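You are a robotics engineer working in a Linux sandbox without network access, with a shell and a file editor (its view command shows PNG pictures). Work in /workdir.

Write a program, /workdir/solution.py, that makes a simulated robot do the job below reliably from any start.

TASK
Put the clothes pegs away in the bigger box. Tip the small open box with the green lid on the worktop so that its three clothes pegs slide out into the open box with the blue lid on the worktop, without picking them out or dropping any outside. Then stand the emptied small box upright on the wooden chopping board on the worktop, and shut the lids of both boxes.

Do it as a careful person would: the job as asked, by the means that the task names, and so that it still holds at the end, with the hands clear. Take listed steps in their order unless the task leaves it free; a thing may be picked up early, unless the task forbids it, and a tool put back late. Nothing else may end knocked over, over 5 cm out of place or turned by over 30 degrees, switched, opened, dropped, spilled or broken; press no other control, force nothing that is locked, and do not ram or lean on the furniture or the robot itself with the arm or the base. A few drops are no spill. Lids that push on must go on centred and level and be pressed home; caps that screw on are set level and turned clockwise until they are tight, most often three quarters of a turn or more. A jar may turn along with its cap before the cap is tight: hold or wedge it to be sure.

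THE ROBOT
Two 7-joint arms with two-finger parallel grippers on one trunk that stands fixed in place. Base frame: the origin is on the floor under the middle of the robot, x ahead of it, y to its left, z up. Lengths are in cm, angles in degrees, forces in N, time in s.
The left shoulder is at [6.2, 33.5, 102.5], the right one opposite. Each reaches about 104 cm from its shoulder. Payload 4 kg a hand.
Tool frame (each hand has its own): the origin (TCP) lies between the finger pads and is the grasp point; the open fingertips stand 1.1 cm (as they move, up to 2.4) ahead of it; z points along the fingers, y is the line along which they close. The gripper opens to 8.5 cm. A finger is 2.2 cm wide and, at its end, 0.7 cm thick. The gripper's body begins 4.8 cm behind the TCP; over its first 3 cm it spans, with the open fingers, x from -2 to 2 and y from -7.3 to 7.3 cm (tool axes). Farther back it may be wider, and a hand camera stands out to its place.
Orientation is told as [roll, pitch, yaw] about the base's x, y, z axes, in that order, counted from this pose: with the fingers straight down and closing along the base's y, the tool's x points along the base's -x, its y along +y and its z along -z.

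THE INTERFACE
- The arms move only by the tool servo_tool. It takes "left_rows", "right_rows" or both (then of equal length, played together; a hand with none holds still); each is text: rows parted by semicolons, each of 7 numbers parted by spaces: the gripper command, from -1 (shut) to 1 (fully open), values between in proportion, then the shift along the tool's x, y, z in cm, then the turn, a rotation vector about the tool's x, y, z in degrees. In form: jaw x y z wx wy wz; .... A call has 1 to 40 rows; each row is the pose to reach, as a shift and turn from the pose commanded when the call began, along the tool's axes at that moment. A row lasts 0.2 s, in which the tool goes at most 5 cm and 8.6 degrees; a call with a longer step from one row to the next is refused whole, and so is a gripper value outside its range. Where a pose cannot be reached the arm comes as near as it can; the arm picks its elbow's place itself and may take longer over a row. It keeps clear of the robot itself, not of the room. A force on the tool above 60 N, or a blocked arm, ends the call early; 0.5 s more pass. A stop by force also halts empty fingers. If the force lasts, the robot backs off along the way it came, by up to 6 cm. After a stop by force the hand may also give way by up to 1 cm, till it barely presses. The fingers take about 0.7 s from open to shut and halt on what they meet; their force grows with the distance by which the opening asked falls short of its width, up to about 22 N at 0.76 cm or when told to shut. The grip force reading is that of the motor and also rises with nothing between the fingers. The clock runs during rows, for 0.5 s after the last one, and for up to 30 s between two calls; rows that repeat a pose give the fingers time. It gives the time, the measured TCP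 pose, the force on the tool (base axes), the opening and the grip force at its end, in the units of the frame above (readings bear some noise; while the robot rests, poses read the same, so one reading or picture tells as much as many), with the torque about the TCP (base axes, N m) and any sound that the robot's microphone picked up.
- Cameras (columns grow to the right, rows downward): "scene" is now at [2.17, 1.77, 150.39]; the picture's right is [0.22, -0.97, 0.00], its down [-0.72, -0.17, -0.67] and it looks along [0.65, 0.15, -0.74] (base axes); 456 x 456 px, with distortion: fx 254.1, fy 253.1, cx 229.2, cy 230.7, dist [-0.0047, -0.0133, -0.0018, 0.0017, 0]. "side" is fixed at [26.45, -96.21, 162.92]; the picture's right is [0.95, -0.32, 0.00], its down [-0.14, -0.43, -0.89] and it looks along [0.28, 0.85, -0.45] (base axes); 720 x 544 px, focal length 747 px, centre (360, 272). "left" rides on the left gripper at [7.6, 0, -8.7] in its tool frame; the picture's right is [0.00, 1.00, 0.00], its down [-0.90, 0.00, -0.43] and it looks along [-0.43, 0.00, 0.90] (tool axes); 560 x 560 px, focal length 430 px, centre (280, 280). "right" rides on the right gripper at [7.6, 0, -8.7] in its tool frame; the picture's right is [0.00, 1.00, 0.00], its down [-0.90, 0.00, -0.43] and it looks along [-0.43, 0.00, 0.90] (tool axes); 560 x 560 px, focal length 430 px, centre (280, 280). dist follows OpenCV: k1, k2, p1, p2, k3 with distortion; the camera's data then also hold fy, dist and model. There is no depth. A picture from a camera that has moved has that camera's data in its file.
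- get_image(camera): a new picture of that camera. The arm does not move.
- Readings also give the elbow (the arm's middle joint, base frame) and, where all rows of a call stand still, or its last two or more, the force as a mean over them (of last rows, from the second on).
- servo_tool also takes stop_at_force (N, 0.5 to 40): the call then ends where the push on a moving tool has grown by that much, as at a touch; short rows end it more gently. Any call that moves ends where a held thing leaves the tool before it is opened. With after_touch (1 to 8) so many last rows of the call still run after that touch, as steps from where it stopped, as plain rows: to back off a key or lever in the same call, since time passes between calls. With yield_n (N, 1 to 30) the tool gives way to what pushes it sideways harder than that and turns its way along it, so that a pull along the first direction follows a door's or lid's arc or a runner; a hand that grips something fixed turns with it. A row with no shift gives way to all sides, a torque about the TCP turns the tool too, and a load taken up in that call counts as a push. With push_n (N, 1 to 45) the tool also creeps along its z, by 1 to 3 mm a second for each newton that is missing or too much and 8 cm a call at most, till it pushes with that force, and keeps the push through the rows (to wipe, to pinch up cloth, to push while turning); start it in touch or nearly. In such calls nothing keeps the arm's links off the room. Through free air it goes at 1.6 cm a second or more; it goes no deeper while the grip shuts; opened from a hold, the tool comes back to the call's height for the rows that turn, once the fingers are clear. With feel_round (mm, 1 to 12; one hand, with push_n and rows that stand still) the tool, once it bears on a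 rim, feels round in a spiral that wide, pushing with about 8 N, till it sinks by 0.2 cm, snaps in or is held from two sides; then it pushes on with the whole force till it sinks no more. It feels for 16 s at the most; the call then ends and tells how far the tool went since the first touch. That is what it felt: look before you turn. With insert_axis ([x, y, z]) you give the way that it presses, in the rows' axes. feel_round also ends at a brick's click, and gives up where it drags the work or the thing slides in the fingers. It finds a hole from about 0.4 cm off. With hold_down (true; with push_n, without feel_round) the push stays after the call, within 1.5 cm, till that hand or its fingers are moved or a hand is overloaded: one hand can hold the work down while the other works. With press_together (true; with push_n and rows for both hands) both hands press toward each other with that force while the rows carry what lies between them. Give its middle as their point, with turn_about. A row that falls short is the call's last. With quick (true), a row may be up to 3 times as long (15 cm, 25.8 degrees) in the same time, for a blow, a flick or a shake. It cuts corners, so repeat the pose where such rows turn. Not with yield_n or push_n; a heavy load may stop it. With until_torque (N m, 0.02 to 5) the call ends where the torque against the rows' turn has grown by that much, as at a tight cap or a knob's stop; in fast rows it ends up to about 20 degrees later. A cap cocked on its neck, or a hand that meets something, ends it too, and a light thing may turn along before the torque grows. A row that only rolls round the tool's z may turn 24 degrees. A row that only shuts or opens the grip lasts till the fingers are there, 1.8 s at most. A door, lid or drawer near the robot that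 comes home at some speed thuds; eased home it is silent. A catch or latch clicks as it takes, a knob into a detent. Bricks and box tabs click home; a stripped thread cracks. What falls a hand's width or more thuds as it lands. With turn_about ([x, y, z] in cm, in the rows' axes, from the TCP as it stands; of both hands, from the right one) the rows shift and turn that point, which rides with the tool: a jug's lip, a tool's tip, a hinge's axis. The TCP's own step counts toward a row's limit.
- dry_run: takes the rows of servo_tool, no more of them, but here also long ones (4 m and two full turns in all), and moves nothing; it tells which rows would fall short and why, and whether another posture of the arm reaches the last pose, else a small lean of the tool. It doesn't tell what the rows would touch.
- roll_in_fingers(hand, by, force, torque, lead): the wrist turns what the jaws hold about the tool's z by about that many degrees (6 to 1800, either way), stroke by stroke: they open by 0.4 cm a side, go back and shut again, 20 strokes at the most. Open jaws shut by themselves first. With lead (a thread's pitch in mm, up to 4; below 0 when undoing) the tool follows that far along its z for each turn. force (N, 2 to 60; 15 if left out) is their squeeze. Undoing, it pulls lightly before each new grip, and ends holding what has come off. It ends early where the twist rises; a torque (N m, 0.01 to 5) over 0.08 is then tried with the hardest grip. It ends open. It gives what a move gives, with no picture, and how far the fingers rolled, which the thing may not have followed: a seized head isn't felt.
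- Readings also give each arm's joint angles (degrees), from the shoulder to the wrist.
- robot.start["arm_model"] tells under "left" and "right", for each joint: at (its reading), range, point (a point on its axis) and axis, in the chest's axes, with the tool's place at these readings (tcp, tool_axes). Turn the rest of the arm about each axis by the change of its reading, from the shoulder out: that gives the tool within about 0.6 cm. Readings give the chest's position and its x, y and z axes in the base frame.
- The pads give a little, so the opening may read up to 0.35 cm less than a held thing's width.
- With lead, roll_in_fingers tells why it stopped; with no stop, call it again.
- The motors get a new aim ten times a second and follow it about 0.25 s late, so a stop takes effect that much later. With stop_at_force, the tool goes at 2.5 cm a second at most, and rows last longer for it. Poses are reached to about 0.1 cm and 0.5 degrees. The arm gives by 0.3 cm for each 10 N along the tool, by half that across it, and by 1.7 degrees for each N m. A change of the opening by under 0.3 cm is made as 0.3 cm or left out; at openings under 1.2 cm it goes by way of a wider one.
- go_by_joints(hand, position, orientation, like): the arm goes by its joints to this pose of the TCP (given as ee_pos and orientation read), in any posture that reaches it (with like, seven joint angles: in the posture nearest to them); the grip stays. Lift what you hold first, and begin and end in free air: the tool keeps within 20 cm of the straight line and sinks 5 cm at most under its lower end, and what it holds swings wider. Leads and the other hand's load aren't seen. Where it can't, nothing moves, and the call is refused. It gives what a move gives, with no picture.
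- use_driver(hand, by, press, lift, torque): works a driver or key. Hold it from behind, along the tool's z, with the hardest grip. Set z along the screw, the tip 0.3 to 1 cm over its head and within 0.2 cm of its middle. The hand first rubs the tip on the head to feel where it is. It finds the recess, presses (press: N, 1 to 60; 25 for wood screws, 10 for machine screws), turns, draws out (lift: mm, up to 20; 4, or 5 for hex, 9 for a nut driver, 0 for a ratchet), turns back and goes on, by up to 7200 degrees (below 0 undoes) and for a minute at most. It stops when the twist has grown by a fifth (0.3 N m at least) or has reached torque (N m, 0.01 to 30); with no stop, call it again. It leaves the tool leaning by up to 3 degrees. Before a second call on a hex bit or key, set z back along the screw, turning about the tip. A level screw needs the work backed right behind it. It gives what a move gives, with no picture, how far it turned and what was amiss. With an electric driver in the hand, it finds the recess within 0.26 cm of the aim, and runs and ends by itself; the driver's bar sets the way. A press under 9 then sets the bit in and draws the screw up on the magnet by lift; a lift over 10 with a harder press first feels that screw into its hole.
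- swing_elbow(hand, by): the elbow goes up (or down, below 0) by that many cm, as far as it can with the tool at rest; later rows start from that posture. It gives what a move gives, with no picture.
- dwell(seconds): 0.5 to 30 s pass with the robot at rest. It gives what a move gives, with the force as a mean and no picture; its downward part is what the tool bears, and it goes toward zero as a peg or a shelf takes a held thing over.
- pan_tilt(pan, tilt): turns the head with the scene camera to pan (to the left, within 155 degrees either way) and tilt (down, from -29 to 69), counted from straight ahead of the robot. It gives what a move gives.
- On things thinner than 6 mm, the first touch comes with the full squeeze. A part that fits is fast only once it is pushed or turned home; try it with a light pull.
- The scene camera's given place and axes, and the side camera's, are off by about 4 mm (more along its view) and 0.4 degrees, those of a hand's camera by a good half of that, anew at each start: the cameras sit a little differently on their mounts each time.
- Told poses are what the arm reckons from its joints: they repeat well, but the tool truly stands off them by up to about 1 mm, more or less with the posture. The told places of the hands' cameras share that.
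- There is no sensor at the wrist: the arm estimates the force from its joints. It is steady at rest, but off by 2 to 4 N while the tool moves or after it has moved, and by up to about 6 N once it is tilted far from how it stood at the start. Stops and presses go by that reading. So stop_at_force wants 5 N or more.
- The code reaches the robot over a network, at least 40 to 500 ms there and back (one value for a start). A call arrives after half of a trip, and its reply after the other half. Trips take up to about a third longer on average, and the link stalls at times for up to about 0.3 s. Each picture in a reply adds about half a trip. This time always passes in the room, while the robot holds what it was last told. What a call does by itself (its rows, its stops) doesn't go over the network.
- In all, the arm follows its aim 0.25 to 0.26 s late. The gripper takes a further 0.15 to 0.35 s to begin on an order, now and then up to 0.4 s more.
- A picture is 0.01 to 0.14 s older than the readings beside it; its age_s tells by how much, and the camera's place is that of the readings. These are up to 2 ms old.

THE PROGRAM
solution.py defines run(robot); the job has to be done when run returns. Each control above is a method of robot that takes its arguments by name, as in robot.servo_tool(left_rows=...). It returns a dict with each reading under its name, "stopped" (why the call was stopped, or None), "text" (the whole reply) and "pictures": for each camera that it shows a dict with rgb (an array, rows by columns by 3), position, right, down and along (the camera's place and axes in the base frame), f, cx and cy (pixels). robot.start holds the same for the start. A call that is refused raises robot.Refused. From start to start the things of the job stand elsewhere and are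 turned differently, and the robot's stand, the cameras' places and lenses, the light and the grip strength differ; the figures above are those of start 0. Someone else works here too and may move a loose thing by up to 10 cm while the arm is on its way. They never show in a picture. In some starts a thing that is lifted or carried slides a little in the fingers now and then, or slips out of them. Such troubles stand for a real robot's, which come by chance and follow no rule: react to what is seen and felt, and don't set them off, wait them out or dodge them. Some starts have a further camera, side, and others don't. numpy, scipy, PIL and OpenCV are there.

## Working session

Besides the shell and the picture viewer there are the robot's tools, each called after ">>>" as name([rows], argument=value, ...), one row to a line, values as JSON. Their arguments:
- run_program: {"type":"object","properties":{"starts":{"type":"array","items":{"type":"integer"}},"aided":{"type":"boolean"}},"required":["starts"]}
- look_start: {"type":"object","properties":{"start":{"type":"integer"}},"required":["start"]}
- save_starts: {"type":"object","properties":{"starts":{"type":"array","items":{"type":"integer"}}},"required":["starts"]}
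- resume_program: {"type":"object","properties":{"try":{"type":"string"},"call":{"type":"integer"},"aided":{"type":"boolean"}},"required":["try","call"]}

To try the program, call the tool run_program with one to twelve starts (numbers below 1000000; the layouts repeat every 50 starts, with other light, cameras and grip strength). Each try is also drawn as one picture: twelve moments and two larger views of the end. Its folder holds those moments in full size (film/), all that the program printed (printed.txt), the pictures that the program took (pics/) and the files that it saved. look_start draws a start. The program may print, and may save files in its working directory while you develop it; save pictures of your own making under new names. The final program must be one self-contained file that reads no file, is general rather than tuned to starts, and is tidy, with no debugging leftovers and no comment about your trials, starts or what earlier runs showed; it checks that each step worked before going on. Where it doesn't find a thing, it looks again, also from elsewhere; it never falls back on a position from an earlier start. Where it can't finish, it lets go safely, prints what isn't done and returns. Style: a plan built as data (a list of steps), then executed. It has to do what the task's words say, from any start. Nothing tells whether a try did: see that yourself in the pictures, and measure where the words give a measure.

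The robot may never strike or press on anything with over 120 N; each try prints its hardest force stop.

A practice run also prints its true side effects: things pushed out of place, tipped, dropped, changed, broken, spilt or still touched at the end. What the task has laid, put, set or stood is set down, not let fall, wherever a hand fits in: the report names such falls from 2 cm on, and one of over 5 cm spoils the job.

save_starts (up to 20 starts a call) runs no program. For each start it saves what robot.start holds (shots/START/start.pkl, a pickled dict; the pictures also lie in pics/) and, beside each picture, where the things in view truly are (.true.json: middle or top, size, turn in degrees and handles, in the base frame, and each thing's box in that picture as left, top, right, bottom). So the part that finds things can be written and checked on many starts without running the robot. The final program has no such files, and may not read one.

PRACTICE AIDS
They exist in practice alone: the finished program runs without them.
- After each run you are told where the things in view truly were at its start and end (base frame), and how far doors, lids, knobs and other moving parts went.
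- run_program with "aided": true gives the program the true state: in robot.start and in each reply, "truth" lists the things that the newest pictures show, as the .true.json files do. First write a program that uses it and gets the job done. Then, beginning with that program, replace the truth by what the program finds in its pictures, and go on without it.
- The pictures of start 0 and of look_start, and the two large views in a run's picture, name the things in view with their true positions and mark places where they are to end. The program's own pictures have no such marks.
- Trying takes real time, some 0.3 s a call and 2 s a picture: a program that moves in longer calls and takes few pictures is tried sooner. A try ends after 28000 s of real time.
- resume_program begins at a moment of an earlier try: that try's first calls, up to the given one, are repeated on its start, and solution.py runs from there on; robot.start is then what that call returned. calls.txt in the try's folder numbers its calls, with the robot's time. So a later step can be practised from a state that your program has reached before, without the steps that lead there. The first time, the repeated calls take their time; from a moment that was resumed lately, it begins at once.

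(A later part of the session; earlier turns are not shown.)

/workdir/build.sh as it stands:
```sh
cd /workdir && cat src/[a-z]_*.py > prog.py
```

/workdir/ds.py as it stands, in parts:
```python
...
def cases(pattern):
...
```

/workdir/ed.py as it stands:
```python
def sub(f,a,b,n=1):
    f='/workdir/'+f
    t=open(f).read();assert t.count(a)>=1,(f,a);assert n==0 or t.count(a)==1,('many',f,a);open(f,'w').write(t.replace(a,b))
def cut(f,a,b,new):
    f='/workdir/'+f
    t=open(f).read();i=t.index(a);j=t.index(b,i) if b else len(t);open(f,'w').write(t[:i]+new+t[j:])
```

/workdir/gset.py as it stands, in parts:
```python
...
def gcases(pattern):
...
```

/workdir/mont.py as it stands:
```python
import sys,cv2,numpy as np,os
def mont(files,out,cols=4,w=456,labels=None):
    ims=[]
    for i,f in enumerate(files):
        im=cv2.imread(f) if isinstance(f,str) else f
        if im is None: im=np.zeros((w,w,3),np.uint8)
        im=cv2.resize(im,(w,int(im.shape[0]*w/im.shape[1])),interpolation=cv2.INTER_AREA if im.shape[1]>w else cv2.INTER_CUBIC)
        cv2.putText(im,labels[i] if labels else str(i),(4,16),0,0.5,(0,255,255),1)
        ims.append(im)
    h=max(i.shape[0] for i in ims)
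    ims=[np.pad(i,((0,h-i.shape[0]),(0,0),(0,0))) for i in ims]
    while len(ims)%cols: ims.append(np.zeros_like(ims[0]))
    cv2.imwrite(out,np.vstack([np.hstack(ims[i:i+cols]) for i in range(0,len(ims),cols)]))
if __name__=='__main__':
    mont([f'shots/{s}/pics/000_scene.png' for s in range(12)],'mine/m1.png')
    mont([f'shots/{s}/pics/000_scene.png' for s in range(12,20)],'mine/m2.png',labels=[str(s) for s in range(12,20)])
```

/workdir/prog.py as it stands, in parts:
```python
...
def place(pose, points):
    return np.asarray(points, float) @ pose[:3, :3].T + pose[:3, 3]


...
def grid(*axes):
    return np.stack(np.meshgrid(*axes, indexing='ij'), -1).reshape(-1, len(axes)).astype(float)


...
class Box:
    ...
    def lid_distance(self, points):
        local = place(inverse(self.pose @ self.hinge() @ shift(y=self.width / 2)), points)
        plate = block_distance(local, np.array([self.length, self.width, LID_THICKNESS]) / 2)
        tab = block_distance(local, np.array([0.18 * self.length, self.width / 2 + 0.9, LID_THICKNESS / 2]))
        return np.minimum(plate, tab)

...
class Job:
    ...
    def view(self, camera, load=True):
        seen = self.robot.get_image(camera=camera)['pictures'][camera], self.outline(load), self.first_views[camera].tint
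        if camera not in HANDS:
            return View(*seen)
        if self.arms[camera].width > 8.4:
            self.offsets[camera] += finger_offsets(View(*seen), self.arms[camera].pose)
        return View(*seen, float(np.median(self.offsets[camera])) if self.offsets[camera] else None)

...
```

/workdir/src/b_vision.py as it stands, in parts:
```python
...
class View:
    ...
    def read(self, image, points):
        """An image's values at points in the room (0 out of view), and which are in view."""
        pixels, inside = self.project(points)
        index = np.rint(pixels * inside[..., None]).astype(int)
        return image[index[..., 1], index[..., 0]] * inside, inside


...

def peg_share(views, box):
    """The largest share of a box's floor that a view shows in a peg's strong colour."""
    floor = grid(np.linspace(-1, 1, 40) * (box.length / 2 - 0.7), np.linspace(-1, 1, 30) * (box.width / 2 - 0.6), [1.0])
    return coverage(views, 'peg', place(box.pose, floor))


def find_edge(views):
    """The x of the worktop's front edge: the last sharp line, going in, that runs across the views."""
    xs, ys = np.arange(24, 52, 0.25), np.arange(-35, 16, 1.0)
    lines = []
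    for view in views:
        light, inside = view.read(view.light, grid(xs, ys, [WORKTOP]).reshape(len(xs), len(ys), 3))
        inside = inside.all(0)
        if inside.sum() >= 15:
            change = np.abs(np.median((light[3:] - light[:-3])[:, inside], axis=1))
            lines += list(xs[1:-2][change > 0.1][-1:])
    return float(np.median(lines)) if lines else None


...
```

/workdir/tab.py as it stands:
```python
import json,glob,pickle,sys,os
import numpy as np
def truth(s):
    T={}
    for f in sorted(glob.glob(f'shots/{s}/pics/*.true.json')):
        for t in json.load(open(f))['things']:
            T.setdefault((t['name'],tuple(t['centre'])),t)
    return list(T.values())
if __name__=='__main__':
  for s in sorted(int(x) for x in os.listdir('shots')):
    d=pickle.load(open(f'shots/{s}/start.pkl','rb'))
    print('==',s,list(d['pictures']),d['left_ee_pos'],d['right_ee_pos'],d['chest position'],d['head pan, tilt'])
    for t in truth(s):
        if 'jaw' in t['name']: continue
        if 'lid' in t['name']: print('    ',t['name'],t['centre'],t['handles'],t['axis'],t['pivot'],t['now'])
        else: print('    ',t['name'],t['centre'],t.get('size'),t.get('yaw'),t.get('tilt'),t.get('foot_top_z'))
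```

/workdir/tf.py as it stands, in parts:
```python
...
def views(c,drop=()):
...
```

```bash
cd /workdir; awk -F'[][]' '$2+0>=119 && $2+0<=135' runs/023_start2002/log.txt | grep -a joints | cut -c1-130; cat gset.py | head -40
```

```text
[120  233.2]    joints l [ 52.   27.4 122.9] [ 13.5  -8.2 -18.  109.5  59.7  49.  -93.4] dq 1 
[121  236.4]    joints l [ 61.4  28.4 122. ] [  4.3  -3.2  -3.9 113.5  74.    6.9 -89.4] dq 4 
[122  239.7]    joints l [ 59.6  29.1 116.1] [ -6.6   2.    9.2 117.4  91.9 -35.9 -89.5] dq 8 
[123  243.0]    joints l [ 47.3  29.1 112.5] [-27.2   7.4  12.1 120.8 108.3 -77.8 -88. ] dq 1 
[124  245.4]    joints l [ 41.9  38.  133. ] [-26.4  -8.5  24.8  91.6 121.4 -92.3 -95.7] dq 1 
[125  250.4]    joints l [ 57.8  27.2 122. ] [-12.4   3.1   7.5  98.5 119.7 -57.9 -97.3] dq 2 
[126  253.2]    joints l [ 62.2  10.9 108.7] [  7.4  14.5  -3.6 105.3 117.9 -24.  -99.4] dq 1 
[127  256.1]    joints l [55.4 -3.8 96.9] [  24.6   25.7  -17.2  112.   117.6    9.7 -102.7] dq 3 
[128  259.2]    joints l [ 53.  -17.5 119.9] [ 31.2  25.3 -43.9  85.8  85.8  48.9 -77.3] dq 2 
[129  262.4]    joints l [ 30.  -17.  126.6] [ 35.7  25.6 -73.5  59.7  55.3  89.8 -52.4] dq 2 
[134  268.8]    joints l [ 39.8   4.8 117.9] [ 15.1  14.3 -40.9  70.3  17.7  90.7  -7. ] dq 0 
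[135  272.3]    joints l [ 41.1  20.6 119.1] [ -9.9   3.1 -12.9  80.7 -20.1  91.2  38.3] dq 5 
"""First in-hand pictures after the end grip, with the true pose of the box."""
from ds import *
CAM=np.eye(4);CAM[:3,:3]=np.array([[0,1,0],[-0.9,0,-0.43],[-0.43,0,0.9]]).T;CAM[:3,:3]=Rotation.from_matrix(CAM[:3,:3]).as_matrix();CAM[:3,3]=7.6,0,-8.7
def tool_of(p):
    c=np.eye(4);c[:3,:3]=Rotation.from_matrix(np.array([p['right'],p['down'],p['along']]).T).as_matrix();c[:3,3]=p['position'];return c@inverse(CAM)
def gcases(pattern):
    for d in sorted(glob.glob(f'/workdir/runs/{pattern}')):
        try: L=open(d+'/log.txt',errors='replace').read().split('\n')
        except: continue
        names=[x.split('/')[-1][:-4].split('_') for x in sorted(glob.glob(d+'/pics/*.png'))];names=[(int(a),b) for a,b in names if int(a)]
        t=None;seq=[];hist=[]
        for l in L:
            b=l[13:].strip()
            if b.startswith('pic'): last=names[int(b.split()[1])-1];hist.append(last)
            m=re.search(r'locate (\w+) small \[(.*?)\] (\S+) lid (\S+) ERR \[(.*?)\] (\S+) lid (\S+) tilt (\S+)',b)
            if m and not seq: p=arr(m[2]);t=replace(SMALL_BOX,pose=spot_pose([*(p[:2]-arr(m[5])),p[2],float(m[3])-float(m[6])]));est=replace(SMALL_BOX,pose=spot_pose([*p,float(m[3])]),lid=float(m[4]));opens=list(hist)
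            if b.startswith('grip ['): seq.append(last)
            if b.startswith('STEP shut'): break
        if not seq: continue
        h=seq[0][1];sc=View(pic(d,0,h),np.zeros((0,4)))
        offs=[]
        for n,c in [(0,h)]+[x for x in opens if x[1]==h]:
            p=pic(d,n,c);o=finger_offsets(View(p,np.zeros((0,4)),sc.tint),tool_of(p));offs+=o
        ps=[pic(d,*x) for x in seq if x[1]==h]
        yield dict(id=d.split('/')[-1],truth=t,est=est,tools=[tool_of(p) for p in ps],views=[View(p,np.zeros((0,4)),sc.tint,float(np.median(offs)) if offs else None) for p in ps],off=np.median(offs))
if __name__=='__main__':
    from mont import mont
    ims=[]
    for c in gcases('018_start2[246]'):
        v=c['views'][0];t=c['truth'];tool=c['tools'][0]
        loc=inverse(t.pose)@tool;print(c['id'],loc[:3,3],c['off'])
        t=replace(t,pose=t.pose@shift(y=loc[1,3]))
        im=v.rgb[:,:,::-1].astype(np.uint8).copy();im=np.clip(im*1.5,0,255).astype(np.uint8)
        pts,found,nor=lid_edges(v,t,0.8);px=v.project(place(t.pose@t.hinge(),pts))[0]
        for a in px: cv2.circle(im,tuple(np.int32(a)),1,(0,0,255),-1)
        for a in found: cv2.circle(im,tuple(np.int32(a)),1,(0,255,255),-1)
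        ims.append(im[:480,280:] if px[:,0].mean()>280 else im[:480,:280])
    mont(ims,'mine/m.png',3,480)
```

```bash
cd /workdir; cat > t11.py <<'E'
from gset import *
np.set_printoptions(precision=3,suppress=True,linewidth=200)
from mont import mont
ims=[];lab=[]
for c in gcases('02[23]*'):
    v=c['views'][0];t=c['truth']
    floor=grid(np.linspace(-1,1,40)*(t.length/2-0.7),np.linspace(-1,1,30)*(t.width/2-0.6),[1.0])
    m=v.read(v.colour['peg'],place(t.pose,floor))[0].reshape(40,30)
    n,l,st,_=cv2.connectedComponentsWithStats((m>0.5).astype(np.uint8))
    print(c['id'],round(float(m.mean()),3),np.array([m[:,a:a+10].sum()/1200 for a in (0,10,20)]))
    im=v.rgb[:,:,::-1].astype(np.uint8);ims+=[im[100:480,90:470],cv2.cvtColor(np.uint8(255*v.colour['peg']),cv2.COLOR_GRAY2BGR)[100:480,90:470]];lab+=[c['id'][4:],'']
mont(ims,'mine/m.png',8,200,lab)
E
python3 t11.py
```

```text
022_start22 0.335 [0.111 0.115 0.109]
022_start24 0.279 [0.113 0.084 0.083]
022_start29 0.354 [0.116 0.107 0.132]
022_start30 0.324 [0.115 0.1   0.109]
022_start31 0.342 [0.124 0.111 0.107]
022_start32 0.313 [0.108 0.101 0.103]
022_start33 0.355 [0.138 0.104 0.113]
022_start34 0.351 [0.115 0.106 0.131]
023_start1065 0.326 [0.116 0.103 0.108]
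023_start2002 0.334 [0.118 0.102 0.114]
023_start35 0.334 [0.117 0.109 0.107]
023_start36 0.308 [0.109 0.099 0.1  ]
023_start37 0.392 [0.145 0.107 0.14 ]
023_start38 0.32 [0.111 0.102 0.107]
023_start39 0.35 [0.116 0.109 0.126]
023_start56 0.375 [0.131 0.105 0.14 ]
```

View /workdir/mine/m.png

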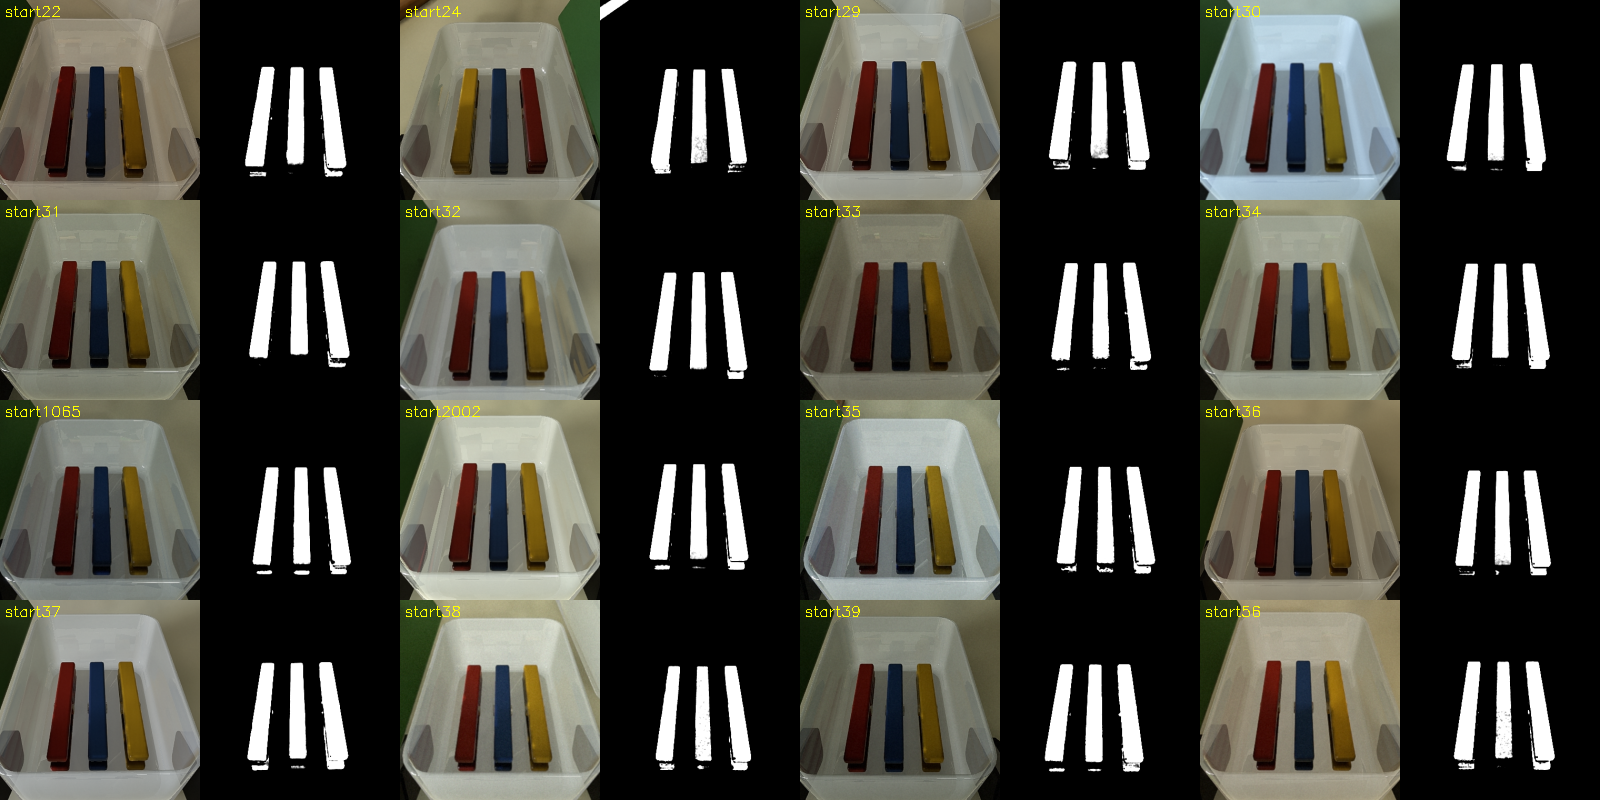

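```bash
cd /workdir; python3 - <<'E'
from ed import *
cut('src/b_vision.py',"def peg_share","def find_edge",'''def peg_share(view, box):
    """The share of a box's floor that the view shows in a peg's strong colour, leaving out what the lid hides."""
    floor = place(box.pose, grid(np.linspace(-1, 1, 40) * (box.length / 2 - 0.7),
                                 np.linspace(-1, 1, 30) * (box.width / 2 - 0.6), [1.0]))
    sight = (view.origin - floor) / np.linalg.norm(view.origin - floor, axis=1)[:, None]
    unhidden = box.lid_distance(floor + np.arange(22)[:, None, None] * sight).min(0) > 1.0
    return (view.read(view.colour['peg'], floor)[0] * unhidden).mean()


''')
E
sh build.sh; cat > t12.py <<'E'
from tf import *
np.set_printoptions(precision=3,suppress=True,linewidth=200)
seen=set()
for c in cases(sys.argv[1]):
    t=c['truth']
    if t.colour!='blue' or t.lid<100: continue
    key=(c['dir'],c['step'])
    if key in seen or c['step'][:4] not in('find','shut'): continue
    seen.add(key)
    print(c['id'],c['step'][:4],np.array([peg_share(v,t) for v in views(c)]),end='\n' if c['step'][:4]=='shut' else '   ')
E
python3 t12.py '0[12][2368]_start[123]?'
```

```text
016_start10:11 find [0. 0. 0. 0.]   016_start10:128 shut [0.02  0.    0.    0.009]
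016_start12:10 find [0. 0. 0. 0.]   016_start12:105 shut [0.039 0.087 0.    0.054]
016_start15:11 find [0. 0. 0. 0.]   016_start15:110 shut [0.001 0.05  0.053 0.   ]
016_start17:189 shut [0.049 0.048 0.    0.024]
016_start18:9 find [0. 0. 0. 0.]   016_start19:10 find [0. 0. 0. 0.]   016_start19:128 shut [0.01  0.097 0.055 0.   ]
016_start20:10 find [0. 0. 0. 0.]   016_start20:98 shut [0.002 0.    0.067 0.   ]
018_start21:10 find [0. 0. 0. 0.]   018_start21:114 shut [0.02  0.075 0.086 0.078]
018_start22:10 find [0. 0. 0. 0.]   018_start23:10 find [0. 0. 0. 0.]   018_start23:118 shut [0.    0.058 0.    0.   ]
018_start24:10 find [0. 0. 0. 0.]   018_start24:179 shut [0.    0.024 0.03  0.032]
018_start25:9 find [0. 0. 0. 0.]   018_start25:111 shut [0.017 0.    0.001 0.052]
018_start26:10 find [0. 0. 0. 0.]   018_start26:108 shut [0.004 0.061 0.019 0.04 ]
018_start27:11 find [0. 0. 0. 0.]   018_start27:124 shut [0.018 0.005 0.01  0.036]
018_start28:10 find [0. 0. 0. 0.]   018_start28:128 shut [0.014 0.102 0.061 0.077]
022_start22:10 find [0. 0. 0. 0.]   022_start22:106 shut [0.026 0.053 0.    0.033]
022_start24:10 find [0. 0. 0. 0.]   022_start24:141 shut [0.    0.027 0.084 0.039]
022_start29:10 find [0. 0. 0. 0.]   022_start29:119 shut [0.012 0.135 0.03  0.031]
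022_start30:9 find [0. 0. 0. 0.]   022_start30:100 shut [0.    0.003 0.059 0.001]
022_start31:11 find [0. 0. 0. 0.]   022_start31:118 shut [0.    0.021 0.    0.027]
022_start32:10 find [0. 0. 0. 0.]   022_start32:123 shut [0.    0.06  0.    0.068]
022_start33:11 find [0.    0.    0.    0.001]   022_start33:131 shut [0.045 0.064 0.019 0.025]
022_start34:10 find [0. 0. 0. 0.]   022_start34:119 shut [0.022 0.032 0.087 0.015]
023_start35:10 find [0. 0. 0. 0.]   023_start35:124 shut [0.018 0.05  0.059 0.059]
023_start36:9 find [0. 0. 0. 0.]   023_start36:101 shut [0.    0.04  0.052 0.   ]
023_start37:10 find [0. 0. 0. 0.]   023_start37:101 shut [0.011 0.    0.076 0.   ]
023_start38:9 find [0. 0. 0. 0.]   023_start38:140 shut [0.02  0.023 0.043 0.011]
023_start39:10 find [0. 0. 0. 0.]   023_start39:113 shut [0.038 0.074 0.    0.   ]
```

```bash
cd /workdir; grep -avE "pic " runs/018_start28/log.txt | head -24 | cut -c1-130; cat runs/018_start28/printed.txt | head; grep -ac "locate False" runs/0[12]*/log.txt | grep -v ":0"; cat mock.py | head -80; cat mall.sh
```

```text
[  0    0.0] STEP find the boxes and the board
[  1    2.2]    joints r [ 35.7 -21.4 123.6] [ 12.5   0.2  10.7  74.8 -20.7 105.4 128.1] dq 13 
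[  2    4.7]    joints r [ 39.2 -27.3 126.8] [-19.3  -3.3   7.3  82.5 -40.9 100.9 106.9] dq 9 
[  3    7.0]    joints r [ 42.1 -38.  133.1] [-53.4  -6.9   2.7  90.9 -62.1  96.5  86.6] dq 3 
[  4    9.2]    joints l [ 38.1  19.  123.9] [  5.4   5.5  -0.7  68.5 -20.5 106.6 124.1] dq 2 
[  5   11.3]    joints l [ 40.3  26.9 127. ] [-11.1  -1.2  13.8  80.2 -41.1 101.5 105.3] dq 15 
[  6   14.0]    joints l [ 42.   38.  133.1] [-51.9  -7.    4.   90.8 -61.8  96.2  86.1] dq 5 
[ 10   14.0]   board [55.6 40. ] 103 ([55.7, 39.8], -77.0) edge 38.25
[ 10   14.0]   locate True lunch [ 61.1 -22.6  92. ] -123.5 lid 114.2 ERR [-0.1  0. ] 0.5 lid -0.8 tilt 0 0.2s
[ 10   14.0]   locate True small [52.  -0.1 92. ] 0.6 lid 114.3 ERR [-0.  -0.1] 0.6 lid -0.7 tilt 0 0.3s
[ 10   14.0] STEP take the small box
[ 11   25.5]    joints l [ 56.9  46.3 130.8] [-45.9   1.5  -2.   94.  -69.9  61.9  64.8] dq 1 
[ 12   28.0]    joints l [ 66.3  54.4 124.2] [-37.2   9.9  -4.8  96.9 -77.5  28.4  42.6] dq 1 
[ 13   30.4]    joints l [ 68.   60.6 113.2] [-29.4  18.1  -8.4 100.3 -85.7  -5.1  20.8] dq 3 
[ 14   33.2]    joints l [ 66.2  22.9 109.3] [  3.3  19.8 -29.6 106.9 -88.8 -43.9  37.7] dq 2 
[ 15   35.9]    joints l [ 43.5  -0.1 112.2] [ 33.8  21.3 -52.9 112.9 -92.6 -82.9  55.7] dq 3 
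[ 16   37.6]    joints l [ 43.6  -0.1 102.3] [ 41.1  33.2 -46.4 121.4 -84.6 -86.5  36.9] dq 4 
[ 16   37.6]   way grip the small box left c5.4 yaw 1 pitch 23 0.1s
[ 20   37.6]   locate True small [51.9 -0.  92. ] 0.0 lid 115.0 ERR [-0.1 -0. ] 0.0 lid -0.0 tilt 0 0.5s
[ 21   40.8]    servo l 5 j1.0 [43.5 -0.1 95.4] err [-0.  -0.  -0.1] F [-0.3  0.3 -0.6] w 8.51 [ 44.9  43.2 -42.1 125.1 -78.6 -89.
[ 25   40.8]   locate True small [51.9 -0.  92. ] 0.1 lid 115.2 ERR [-0.1 -0. ] 0.1 lid 0.2 tilt 0 0.4s
[ 26   43.0]    servo l 1 j1.0 [43.5 -0.1 95.5] err [ 0. -0.  0.] F [ 0.2  0.3 -0.5] w 8.51 [ 45.2  43.3 -41.8 125.2 -78.5 -90.3  
[ 27   46.0]    servo l 12 j1.0 [49.1  0.  94.2] err [ 0.1  0.1 -0. ] F [-0.4  1.4 -1. ] w 8.51 [ 38.7  45.  -39.  122.  -71.  -85
[ 28   48.1]    servo l 3 j-1.0 [49.   0.  94.2] err [-0.  0.  0.] F [-0.4  1.  -1.2] w 8.04 [ 38.8  45.  -39.  122.  -71.1 -85.1 
shut the small box: the small box is no longer where it was
The pegs are in the lunch box, the small box stands on the board and both lids are shut.
time 225.8 calls 150
runs/013_start1/log.txt:5
runs/013_start3/log.txt:1
runs/013_start4/log.txt:3
runs/013_start5/log.txt:2
runs/014_start5/log.txt:2
runs/015_start15/log.txt:1
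runs/016_start15/log.txt:1
runs/018_start24/log.txt:10
runs/018_start28/log.txt:1
runs/022_start32/log.txt:2
import sys,pickle,time,prog
from prog import *
from tab import truth
np.set_printoptions(precision=1,suppress=True,linewidth=190)
class Ref(Exception):pass
class Mock:
    Refused=Ref
    def __init__(s,d):
        s.start=dict(d);s.st=dict(d);s.k={h:Arm(None,s.st,h) for h in HANDS};s.n=0;s.hops=0
    def put(s,h,q,pose):
        s.st[h+'_joint angles']=list(q);s.st[h+'_ee_pos']=list(pose[:3,3]);s.st[h+'_orientation']=list(Rotation.from_matrix((pose@POINT_DOWN)[:3,:3]).as_euler('xyz',degrees=True));s.st['stopped']=None;s.st[h+'_elbow']=list(s.k[h].chain(np.array(q))[1][3]);s.st['text']='';s.n+=1
        return dict(s.st)
    def go_by_joints(s,hand,position,orientation,like):
        s.hops+=1;return s.put(hand,like,s.k[hand].chain(np.array(like))[0])
    def swing_elbow(s,hand,by): print('   mock: elbow',s.st[hand+'_elbow'][2]);return dict(s.st)
    def servo_tool(s,left_rows=None,right_rows=None,stop_at_force=None):
        h='left' if left_rows else 'right';a=s.k[h];p0=a.pose;q=a.joints;p=p0
        rows=[list(map(float,r.split())) for r in (left_rows or right_rows).split(';')]
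        for r in rows:
            pp=p0@from_vectors(r[1:4],r[4:]);qq=a.solve(pp,q)
            if qq is None or a.slack(qq)<0: print('   mock: short',h,q);break
            q,p=qq,pp
        j=rows[-1][0];w=(j+1)*4.25
        if j==-1:
            if s.st[h+'_width']>8.4 and min(gap(s.job.room.small.pose@end_grip(sd),p)[0] for sd in (1,-1))<1: w=8.0
            elif 7<s.st[h+'_width']<8.4: w=8.0
            else: w=0.3
        s.st[h+'_width']=w
        o=s.put(h,q,p)
        if stop_at_force==9: o['stopped']='touch'
        return o
def play(d,S,L,B,E,verbose=True):
    log=[]
    class J(Job):
        def __init__(s,r): super().__init__(r);r.job=s
        def view(s,c,load=True): return None
        def locate(s,w,views=None,busy=None):
            if getattr(s.room,w) is None: setattr(s.room,w,{'small':replace(SMALL_BOX,pose=S),'lunch':replace(LUNCH_BOX,pose=L)}[w])
            return True
        def locate_board(s,v=None): s.room.board=B
        def find(s,w,v): return None
        def feel_grip(s,v=None): return replace(s.room.small,pose=s.holder.pose@inverse(s.grip))
        def go_to_start(s,ways,purpose,jaw=OPEN):
            t=time.time();h=s.robot.hops;arm,way=super().go_to_start(ways,purpose,jaw)
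            z=way.poses[0][:3,2];log.append(f"{purpose.split()[0 if 'lid' not in purpose else -2]}:{arm.name[0]} c{way.cost:.1f} y{math.degrees(math.atan2(z[1],z[0])):.0f} p{-math.degrees(math.asin(max(-1,z[2]))):.0f} h{s.robot.hops-h}");return arm,way
        def carry(s,ways):
            way=super().carry(ways);purpose='' if way is None else 'lunch' if len(way.poses)>1 else 'board'
            if 'lunch' in purpose:
                lip=place(way.poses[5]@inverse(s.grip),LIP);sl=math.degrees(math.asin(abs((way.poses[5]@inverse(s.grip))[2,0])))
                log.append(f"POUR {way.detail} c{way.cost:.1f} z{lip[2]-92:.1f} s{sl:.0f}")
            elif 'board' in purpose: log.append(f"put {way.cost:.1f}")
            else: log.append('NOCARRY')
            return way
    old=prog.Job;prog.Job=J;prog.peg_share=lambda *a:0;prog.find_board=lambda *a:B;prog.find_edge=lambda v:E
    out=[];prog.print=lambda *a:out.append(a[0])
    r=Mock(d);t=time.time()
    try: run(r)
    finally: prog.Job=old
    ok=out[-1].startswith('The pegs')
    return ok,f"{time.time()-t:.0f}s n{r.n} "+' | '.join(log)+('' if ok and len(out)==1 else '\n     '+'\n     '.join(dict.fromkeys(out)))
def layout(s):
    T={t['name']:t for t in truth(s)};P=lambda n:spot_pose([*T[n]['centre'][:2],92,T[n]['yaw']])
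    return pickle.load(open(f'shots/{s}/start.pkl','rb')),P('snack box'),P('lunch box'),P('bamboo chopping board'),T['snack box']['centre'][0]-13.8
if __name__=='__main__':
    for s in map(int,sys.argv[1:]):
        ok,msg=play(*layout(s));print(s,msg,flush=True)
cd /workdir; sh build.sh
export OMP_NUM_THREADS=1 OPENBLAS_NUM_THREADS=1
python3 mock.py $(seq 0 2 39) > /tmp/m0.txt 2>&1 &
python3 mock.py $(seq 1 2 39) > /tmp/m1.txt 2>&1
wait
python3 - <<'P'
import re
t=open('/tmp/m0.txt').read()+open('/tmp/m1.txt').read()
b=re.split(r'\n(?=\d)',t)
for x in sorted(b,key=lambda x:int(x.split()[0]) if x[0].isdigit() else 99): print(x.rstrip()[:420])
P
```

```bash
cd /workdir; grep -avE "pic " runs/018_start28/log.txt | awk -F'[][]' '$2+0>=66 && $2+0<=100' | cut -c1-150;  grep -aE "locate False|SETB" runs/022_start32/log.txt runs/013_start[1345]/log.txt | cut -c1-190
```

```text
[ 66  112.6]    joints r [ 42.2  33.6 106.8] [ 69.   34.3   1.1  97.2 -38.4 -27.6  54.9] dq 1 
[ 67  114.4]    servo r 3 j-0.3 [ 42.2  33.6 106.8] err [ 0. -0. -0.] F [ 3.  -1.9 -2.5] w 3.05 [ 69.   34.3   1.1  97.2 -38.3 -27.6  54.9] dq 0  
[ 67  114.4]   way reach the green lid right c0.4 yaw 50 pitch 18 0.1s
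[ 77  119.9]    joints l [ 42.7  41.1 127.8] [-52.7  -4.6   1.7  92.1 -54.3  91.7  87.2] dq 0 
[ 78  121.8]    joints l [ 41.9  45.1 123.6] [-70.8  -0.9 -12.8  93.1 -50.3  91.   91. ] dq 12 
[ 79  124.5]    joints l [ 39.4  48.8 121.4] [-112.9    3.8  -51.2   93.2  -46.1   90.6   94.1] dq 2 
[ 80  126.4]    joints l [ 35.8  51.5 121.2] [-138.5    6.2  -71.1   94.1  -43.6   91.3   99.2] dq 4 
[ 85  129.2]    joints l [ 42.  38. 133.] [-114.3   -9.4  -45.7   89.6  -69.3  107.5   91.5] dq 7 
[ 85  129.2]   locate True small [55.4 39.9 93.3] 60.4 lid 113.9 ERR [-0.2  0. ] 1.4 lid -0.8 tilt 0 1.9s
[ 86  131.3]    servo r 3 j-0.3 [ 45.1  36.9 105.4] err [-0.1  0.1  0.1] F [ 0.3 -4.1 -3.3] w 3.05 [ 65.5  39.6  -0.3  89.4 -33.8 -24.   52.8] dq 1  
[ 87  133.5]    servo r 7 j-0.3 [ 47.6  39.8 104.1] err [ 0.1 -0.  -0. ] F [ 1.2 -4.2 -2.7] w 3.05 [ 64.8  44.7   0.5  81.8 -34.  -21.2  52.9] dq 1 {'
[ 88  135.5]    servo r 3 j-1.0 [ 47.6  39.8 104.1] err [-0.  0.  0.] F [ 1.  -4.2 -3. ] w 0.56 [ 64.8  44.7   0.5  81.8 -33.9 -21.3  52.9] dq 0  
[ 89  137.3]    servo r 6 j-1.0 [ 49.2  38.8 104.7] err [-0. -0.  0.] F [ 0.5 -2.  -0.2] w 0.56 [ 49.9  44.8 -16.6  81.1 -24.9 -17.6  40.2] dq 0  
[ 90  139.1]    servo r 6 j-1.0 [ 51.4  37.6 104.5] err [-0.   0.   0.1] F [ 1.5 -1.5  0. ] w 0.56 [ 31.8  51.2 -39.8  79.4 -15.9 -13.8  29.3] dq 1  
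[ 91  140.9]    servo r 6 j-1.0 [ 53.4  36.4 103.4] err [ 0. -0.  0.] F [ 2.4 -0.9  3. ] w 0.56 [ 19.2  62.9 -59.4  77.8 -10.9 -10.7  23.4] dq 1  
[ 92  142.5]    servo r 5 j-1.0 [ 54.7  35.7 101.9] err [ 0. -0. -0.] F [ 3.8 -0.9  2. ] w 0.56 [ 13.6  74.1 -71.8  76.6  -9.1  -8.6  20.2] dq 1  
[ 93  144.1]    servo r 3 j-0.6 [ 54.7  35.7 101.8] err [ 0.   0.  -0.2] F [ 3.7 -3.  -0.6] w 1.88 [ 13.7  73.8 -71.3  76.2  -9.2  -7.6  20.2] dq 1  
[ 94  145.6]    servo r 4 j-0.6 [ 53.3  30.  103. ] err [-0.   0.   0.1] F [ 4.2 -0.2 -2.7] w 1.88 [  5.6  71.5 -74.1  87.3  -8.3 -10.8  19.5] dq 1  
[ 98  145.6]   locate True small [55.4 40.  93.3] 60.9 lid 34.6 ERR [ 0.  -0.2] -0.1 lid 0.3 tilt 0 1.8s
[ 99  151.8]    joints r [ 53.2  13.  100.8] [ -4.2  44.8 -51.2  91.  -25.1  24.   42.8] dq 1 
[100  154.3]    joints r [ 49.5  -5.4 111.6] [-13.1  17.4 -26.3  93.9 -43.8  60.4  67.7] dq 0 
runs/022_start32/log.txt:[ 95  155.6]   locate False small [51.8 26.1 93.3] 14.9 lid -0.4 ERR [-0.1  0.5] -0.1 lid -36.0 tilt 0 2.0s
runs/022_start32/log.txt:[101  164.2]   locate False small [52.2 25.8 93.3] 15.3 lid 35.8 ERR [0.3 0.2] 0.3 lid 0.2 tilt 0 2.2s
runs/022_start32/log.txt:[101  164.2] SETBACK the small box is no longer where it was
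runs/013_start1/log.txt:[138  256.3]   locate False small [43.3 38.6 93.3] -76.4 lid 80.3 ERR [-7.4 -4.7] 28.6 lid 80.3 tilt 0 0.8s
runs/013_start1/log.txt:[138  256.3] SETBACK the green lid has not shut
runs/013_start1/log.txt:[157  282.3]   locate False small [50.7 43.2 93.3] -104.9 lid 0.9 ERR [-0.  -0.1] 0.1 lid 0.9 tilt 0 0.8s
runs/013_start1/log.txt:[175  305.8]   locate False small [43.3 38.6 93.3] -76.3 lid 82.5 ERR [-7.4 -4.7] 28.7 lid 82.5 tilt 0 0.9s
runs/013_start1/log.txt:[175  305.8] SETBACK the green lid has not shut
runs/013_start1/log.txt:[193  329.6]   locate False small [50.8 43.1 93.3] -104.8 lid 0.6 ERR [ 0.1 -0.2] 0.2 lid 0.6 tilt 0 0.8s
runs/013_start1/log.txt:[211  354.0]   locate False small [41.  33.4 93.3] -45.0 lid 87.5 ERR [-6.  -4.6] 61.0 lid 87.5 tilt 0 1.0s
runs/013_start1/log.txt:[211  354.0] SETBACK the green lid has not shut
runs/013_start1/log.txt:[211  354.0] SETBACK no arm can reach the green lid
runs/013_start1/log.txt:[211  354.0] SETBACK no arm can reach the green lid
runs/013_start1/log.txt:[211  354.0] SETBACK no arm can reach the green lid
runs/013_start3/log.txt:[ 21   21.6] SETBACK no arm can tip the small box over the lunch box
runs/013_start3/log.txt:[ 50   66.0]   locate False lunch [94.3 -7.9 92. ] -119.0 lid 114.1 ERR [26.1 12.1] -158.0 lid 10.0 tilt 0 0.4s
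runs/013_start3/log.txt:[ 50   66.0] SETBACK the lunch box is no longer where it was
runs/013_start3/log.txt:[ 51   66.0] SETBACK the right arm cannot reach over the lunch box
runs/013_start3/log.txt:[ 52   66.0] SETBACK the right arm cannot reach over the lunch box
runs/013_start3/log.txt:[ 53   66.0] SETBACK the right arm cannot reach over the lunch box
runs/013_start3/log.txt:[ 54   66.0] SETBACK the right arm cannot reach over the lunch box
runs/013_start3/log.txt:[ 55   66.0] SETBACK the right arm cannot reach over the lunch box
runs/013_start3/log.txt:[ 56   66.0] SETBACK the right arm cannot reach over the lunch box
runs/013_start3/log.txt:[ 57   66.0] SETBACK the right arm cannot reach over the lunch box
runs/013_start4/log.txt:[ 65  124.2]   locate False small [56.2 44.2 93.3] 29.7 lid 116.4 ERR [1.9 0.8] -0.3 lid 1.5 tilt 0 0.4s
runs/013_start4/log.txt:[ 65  124.2] SETBACK the small box is no longer where it was
runs/013_start4/log.txt:[ 70  127.9]   locate False small [52.3 41.8 93.3] 30.2 lid 116.6 ERR [-2.  -1.6] 0.2 lid 1.7 tilt 0 0.4s
runs/013_start4/log.txt:[ 70  127.9] SETBACK the small box is no longer where it was
runs/013_start4/log.txt:[ 78  139.1]   locate False small [54.  42.8 93.3] 29.2 lid 117.7 ERR [-0.3 -0.6] -0.8 lid 2.8 tilt 0 0.4s
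runs/013_start4/log.txt:[ 78  139.1] SETBACK the small box is no longer where it was
runs/013_start5/log.txt:[ 66  109.4]   locate False lunch [ 43.6 -24.   92. ] 66.1 lid 114.7 ERR [-0.3 -0.9] -0.9 lid -0.3 tilt 0 2.4s
runs/013_start5/log.txt:[ 66  109.4] SETBACK the lunch box is no longer where it was
runs/013_start5/log.txt:[ 78  145.5] SETBACK the right arm stopped short (stopped in row 14 (left hand): the force on the tool passed its limit at 63 N (the readings are from after the stop)
runs/013_start5/log.txt:[ 79  146.8] SETBACK the small box is not in the hand
runs/013_start5/log.txt:[ 99  171.9]   locate False small [ 54.  -30.4  92. ] -176.8 lid 115.5 ERR [-6.3 15.9] -73.8 lid 17.8 tilt 90 3.9s
runs/013_start5/log.txt:[103  171.9] SETBACK no arm can move the small box by its rim
runs/013_start5/log.txt:[111  171.9] SETBACK no arm can move the small box by its rim
runs/013_start5/log.txt:[119  171.9] SETBACK no arm can move the small box by its rim
runs/013_start5/log.txt:[127  171.9] SETBACK no arm can move the small box by its rim
```

```bash
cd /workdir; grep -avE "pic " runs/018_start28/log.txt | awk -F'[][]' '$2+0>=98 && $2+0<=122' | cut -c1-130;  grep -aE "locate" runs/013_start5/log.txt | head -8 | cut -c1-130
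```

```text
[ 98  145.6]   locate True small [55.4 40.  93.3] 60.9 lid 34.6 ERR [ 0.  -0.2] -0.1 lid 0.3 tilt 0 1.8s
[ 99  151.8]    joints r [ 53.2  13.  100.8] [ -4.2  44.8 -51.2  91.  -25.1  24.   42.8] dq 1 
[100  154.3]    joints r [ 49.5  -5.4 111.6] [-13.1  17.4 -26.3  93.9 -43.8  60.4  67.7] dq 0 
[101  156.9]    joints r [ 35.8 -14.7 130.2] [-24.5  -9.6  -4.2  97.2 -61.8  96.2  92.1] dq 2 
[102  159.0]    joints r [ 42. -38. 133.] [-25.6  -8.6  25.2  91.6 -58.3  91.9  84. ] dq 0 
[103  161.4]    joints l [ 43.   41.3 123.5] [-87.4   9.1 -48.5  81.5 -37.7  93.9  83.2] dq 1 
[104  163.8]    joints l [ 52.9  43.2 112.1] [-59.3  27.  -49.   73.5  -7.1  80.4  75.5] dq 1 
[105  165.9]    servo l 3 j-1.0 [ 52.9  43.3 112.1] err [-0.  0.  0.] F [0.1 0.7 0. ] w 0.0 [-59.4  26.9 -49.   73.6  -7.2  80.3  
[105  165.9]   way reach the green lid left c0.0 yaw -60 pitch 62 0.1s
[109  165.9]   locate False small [60.2 38.3 93.3] 61.8 lid 34.5 ERR [ 0.  -0.1] -0.2 lid 0.2 tilt 0 1.8s
[109  165.9] SETBACK the small box is no longer where it was
[109  165.9] STEP shut the small box
[110  171.6]    joints l [ 57.1  41.  112.1] [-53.3  24.9 -46.9  75.3  -5.4  71.3  58. ] dq 3 
[110  171.6]   way reach the green lid left c0.1 yaw -45 pitch 62 0.1s
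[114  171.6]   locate True small [60.3 38.2 93.3] 61.8 lid 34.2 ERR [ 0.1 -0.2] -0.2 lid -0.1 tilt 0 1.7s
[115  175.8]    servo l 5 j-1.0 [ 58.9  39.4 105.7] err [ 0.   0.1 -0. ] F [-0.3  1.3  1.1] w 0.0 [-50.6  28.5 -46.7  83.1  -2.7  
[116  179.1]    servo l 13 j-1.0 [ 61.7  37.7 101.7] err [ 0.  -0.1  0. ] F [-0.1  2.1  1.5] w 0.0 [-45.3  32.9 -44.4  84.   -0.5 
[117  181.4]    servo l 15 j-1.0 [ 61.8  37.7 101. ] err [-0.1 -0.   2.3] F [-0.7  0.7  2.3] w 0.0 [-45.3  33.2 -44.3  85.   -0.4 
[118  182.7]    servo l 3 j-1.0 [ 60.7  38.7 107.6] err [-0.  0. -0.] F [ 0.9  0.3 -0.1] w 0.0 [-47.4  29.2 -45.5  78.   -2.5  62.
[119  185.1]    joints l [ 49.9  40.1 116.5] [-52.1  11.1 -22.5  84.6 -32.8  79.9  71. ] dq 0 
[120  187.4]    joints l [ 42.  38. 133.] [-54.7  -7.1   1.5  91.  -62.1  96.4  86.5] dq 2 
[ 14   14.4]   locate True lunch [ 97.2 -12.3  92. ] -141.5 lid 115.2 ERR [53.3 10.8] 151.5 lid 0.2 tilt 0 1.1s
[ 14   14.4]   locate True small [52.  -4.9 92. ] -0.0 lid 114.4 ERR [0.  0.1] -0.0 lid -0.6 tilt 0 0.4s
[ 22   34.5]   locate True small [52.1 -5.1 92. ] -0.1 lid 114.4 ERR [ 0.1 -0.1] -0.1 lid -0.6 tilt 0 0.3s
[ 34   54.9]   locate True small [52.3 -5.9 92. ] 150.3 lid 114.6 ERR [-0.1  0.1] 0.3 lid -0.4 tilt 0 0.5s
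[ 42   76.5]   locate True small [52.3 -6.  92. ] 150.0 lid 115.3 ERR [-0.1 -0. ] -0.0 lid 0.3 tilt 0 0.5s
[ 45   80.0]   locate True small [52.2 -6.  92. ] 150.2 lid 115.3 ERR [-0.2 -0. ] 0.2 lid 0.3 tilt 0 0.1s
[ 66  109.4]   locate False lunch [ 43.6 -24.   92. ] 66.1 lid 114.7 ERR [-0.3 -0.9] -0.9 lid -0.3 tilt 0 2.4s
[ 72  120.8]   locate True lunch [ 43.8 -23.2  92. ] 67.0 lid 114.4 ERR [-0.1 -0.1] -0.0 lid -0.6 tilt 0 0.2s
```

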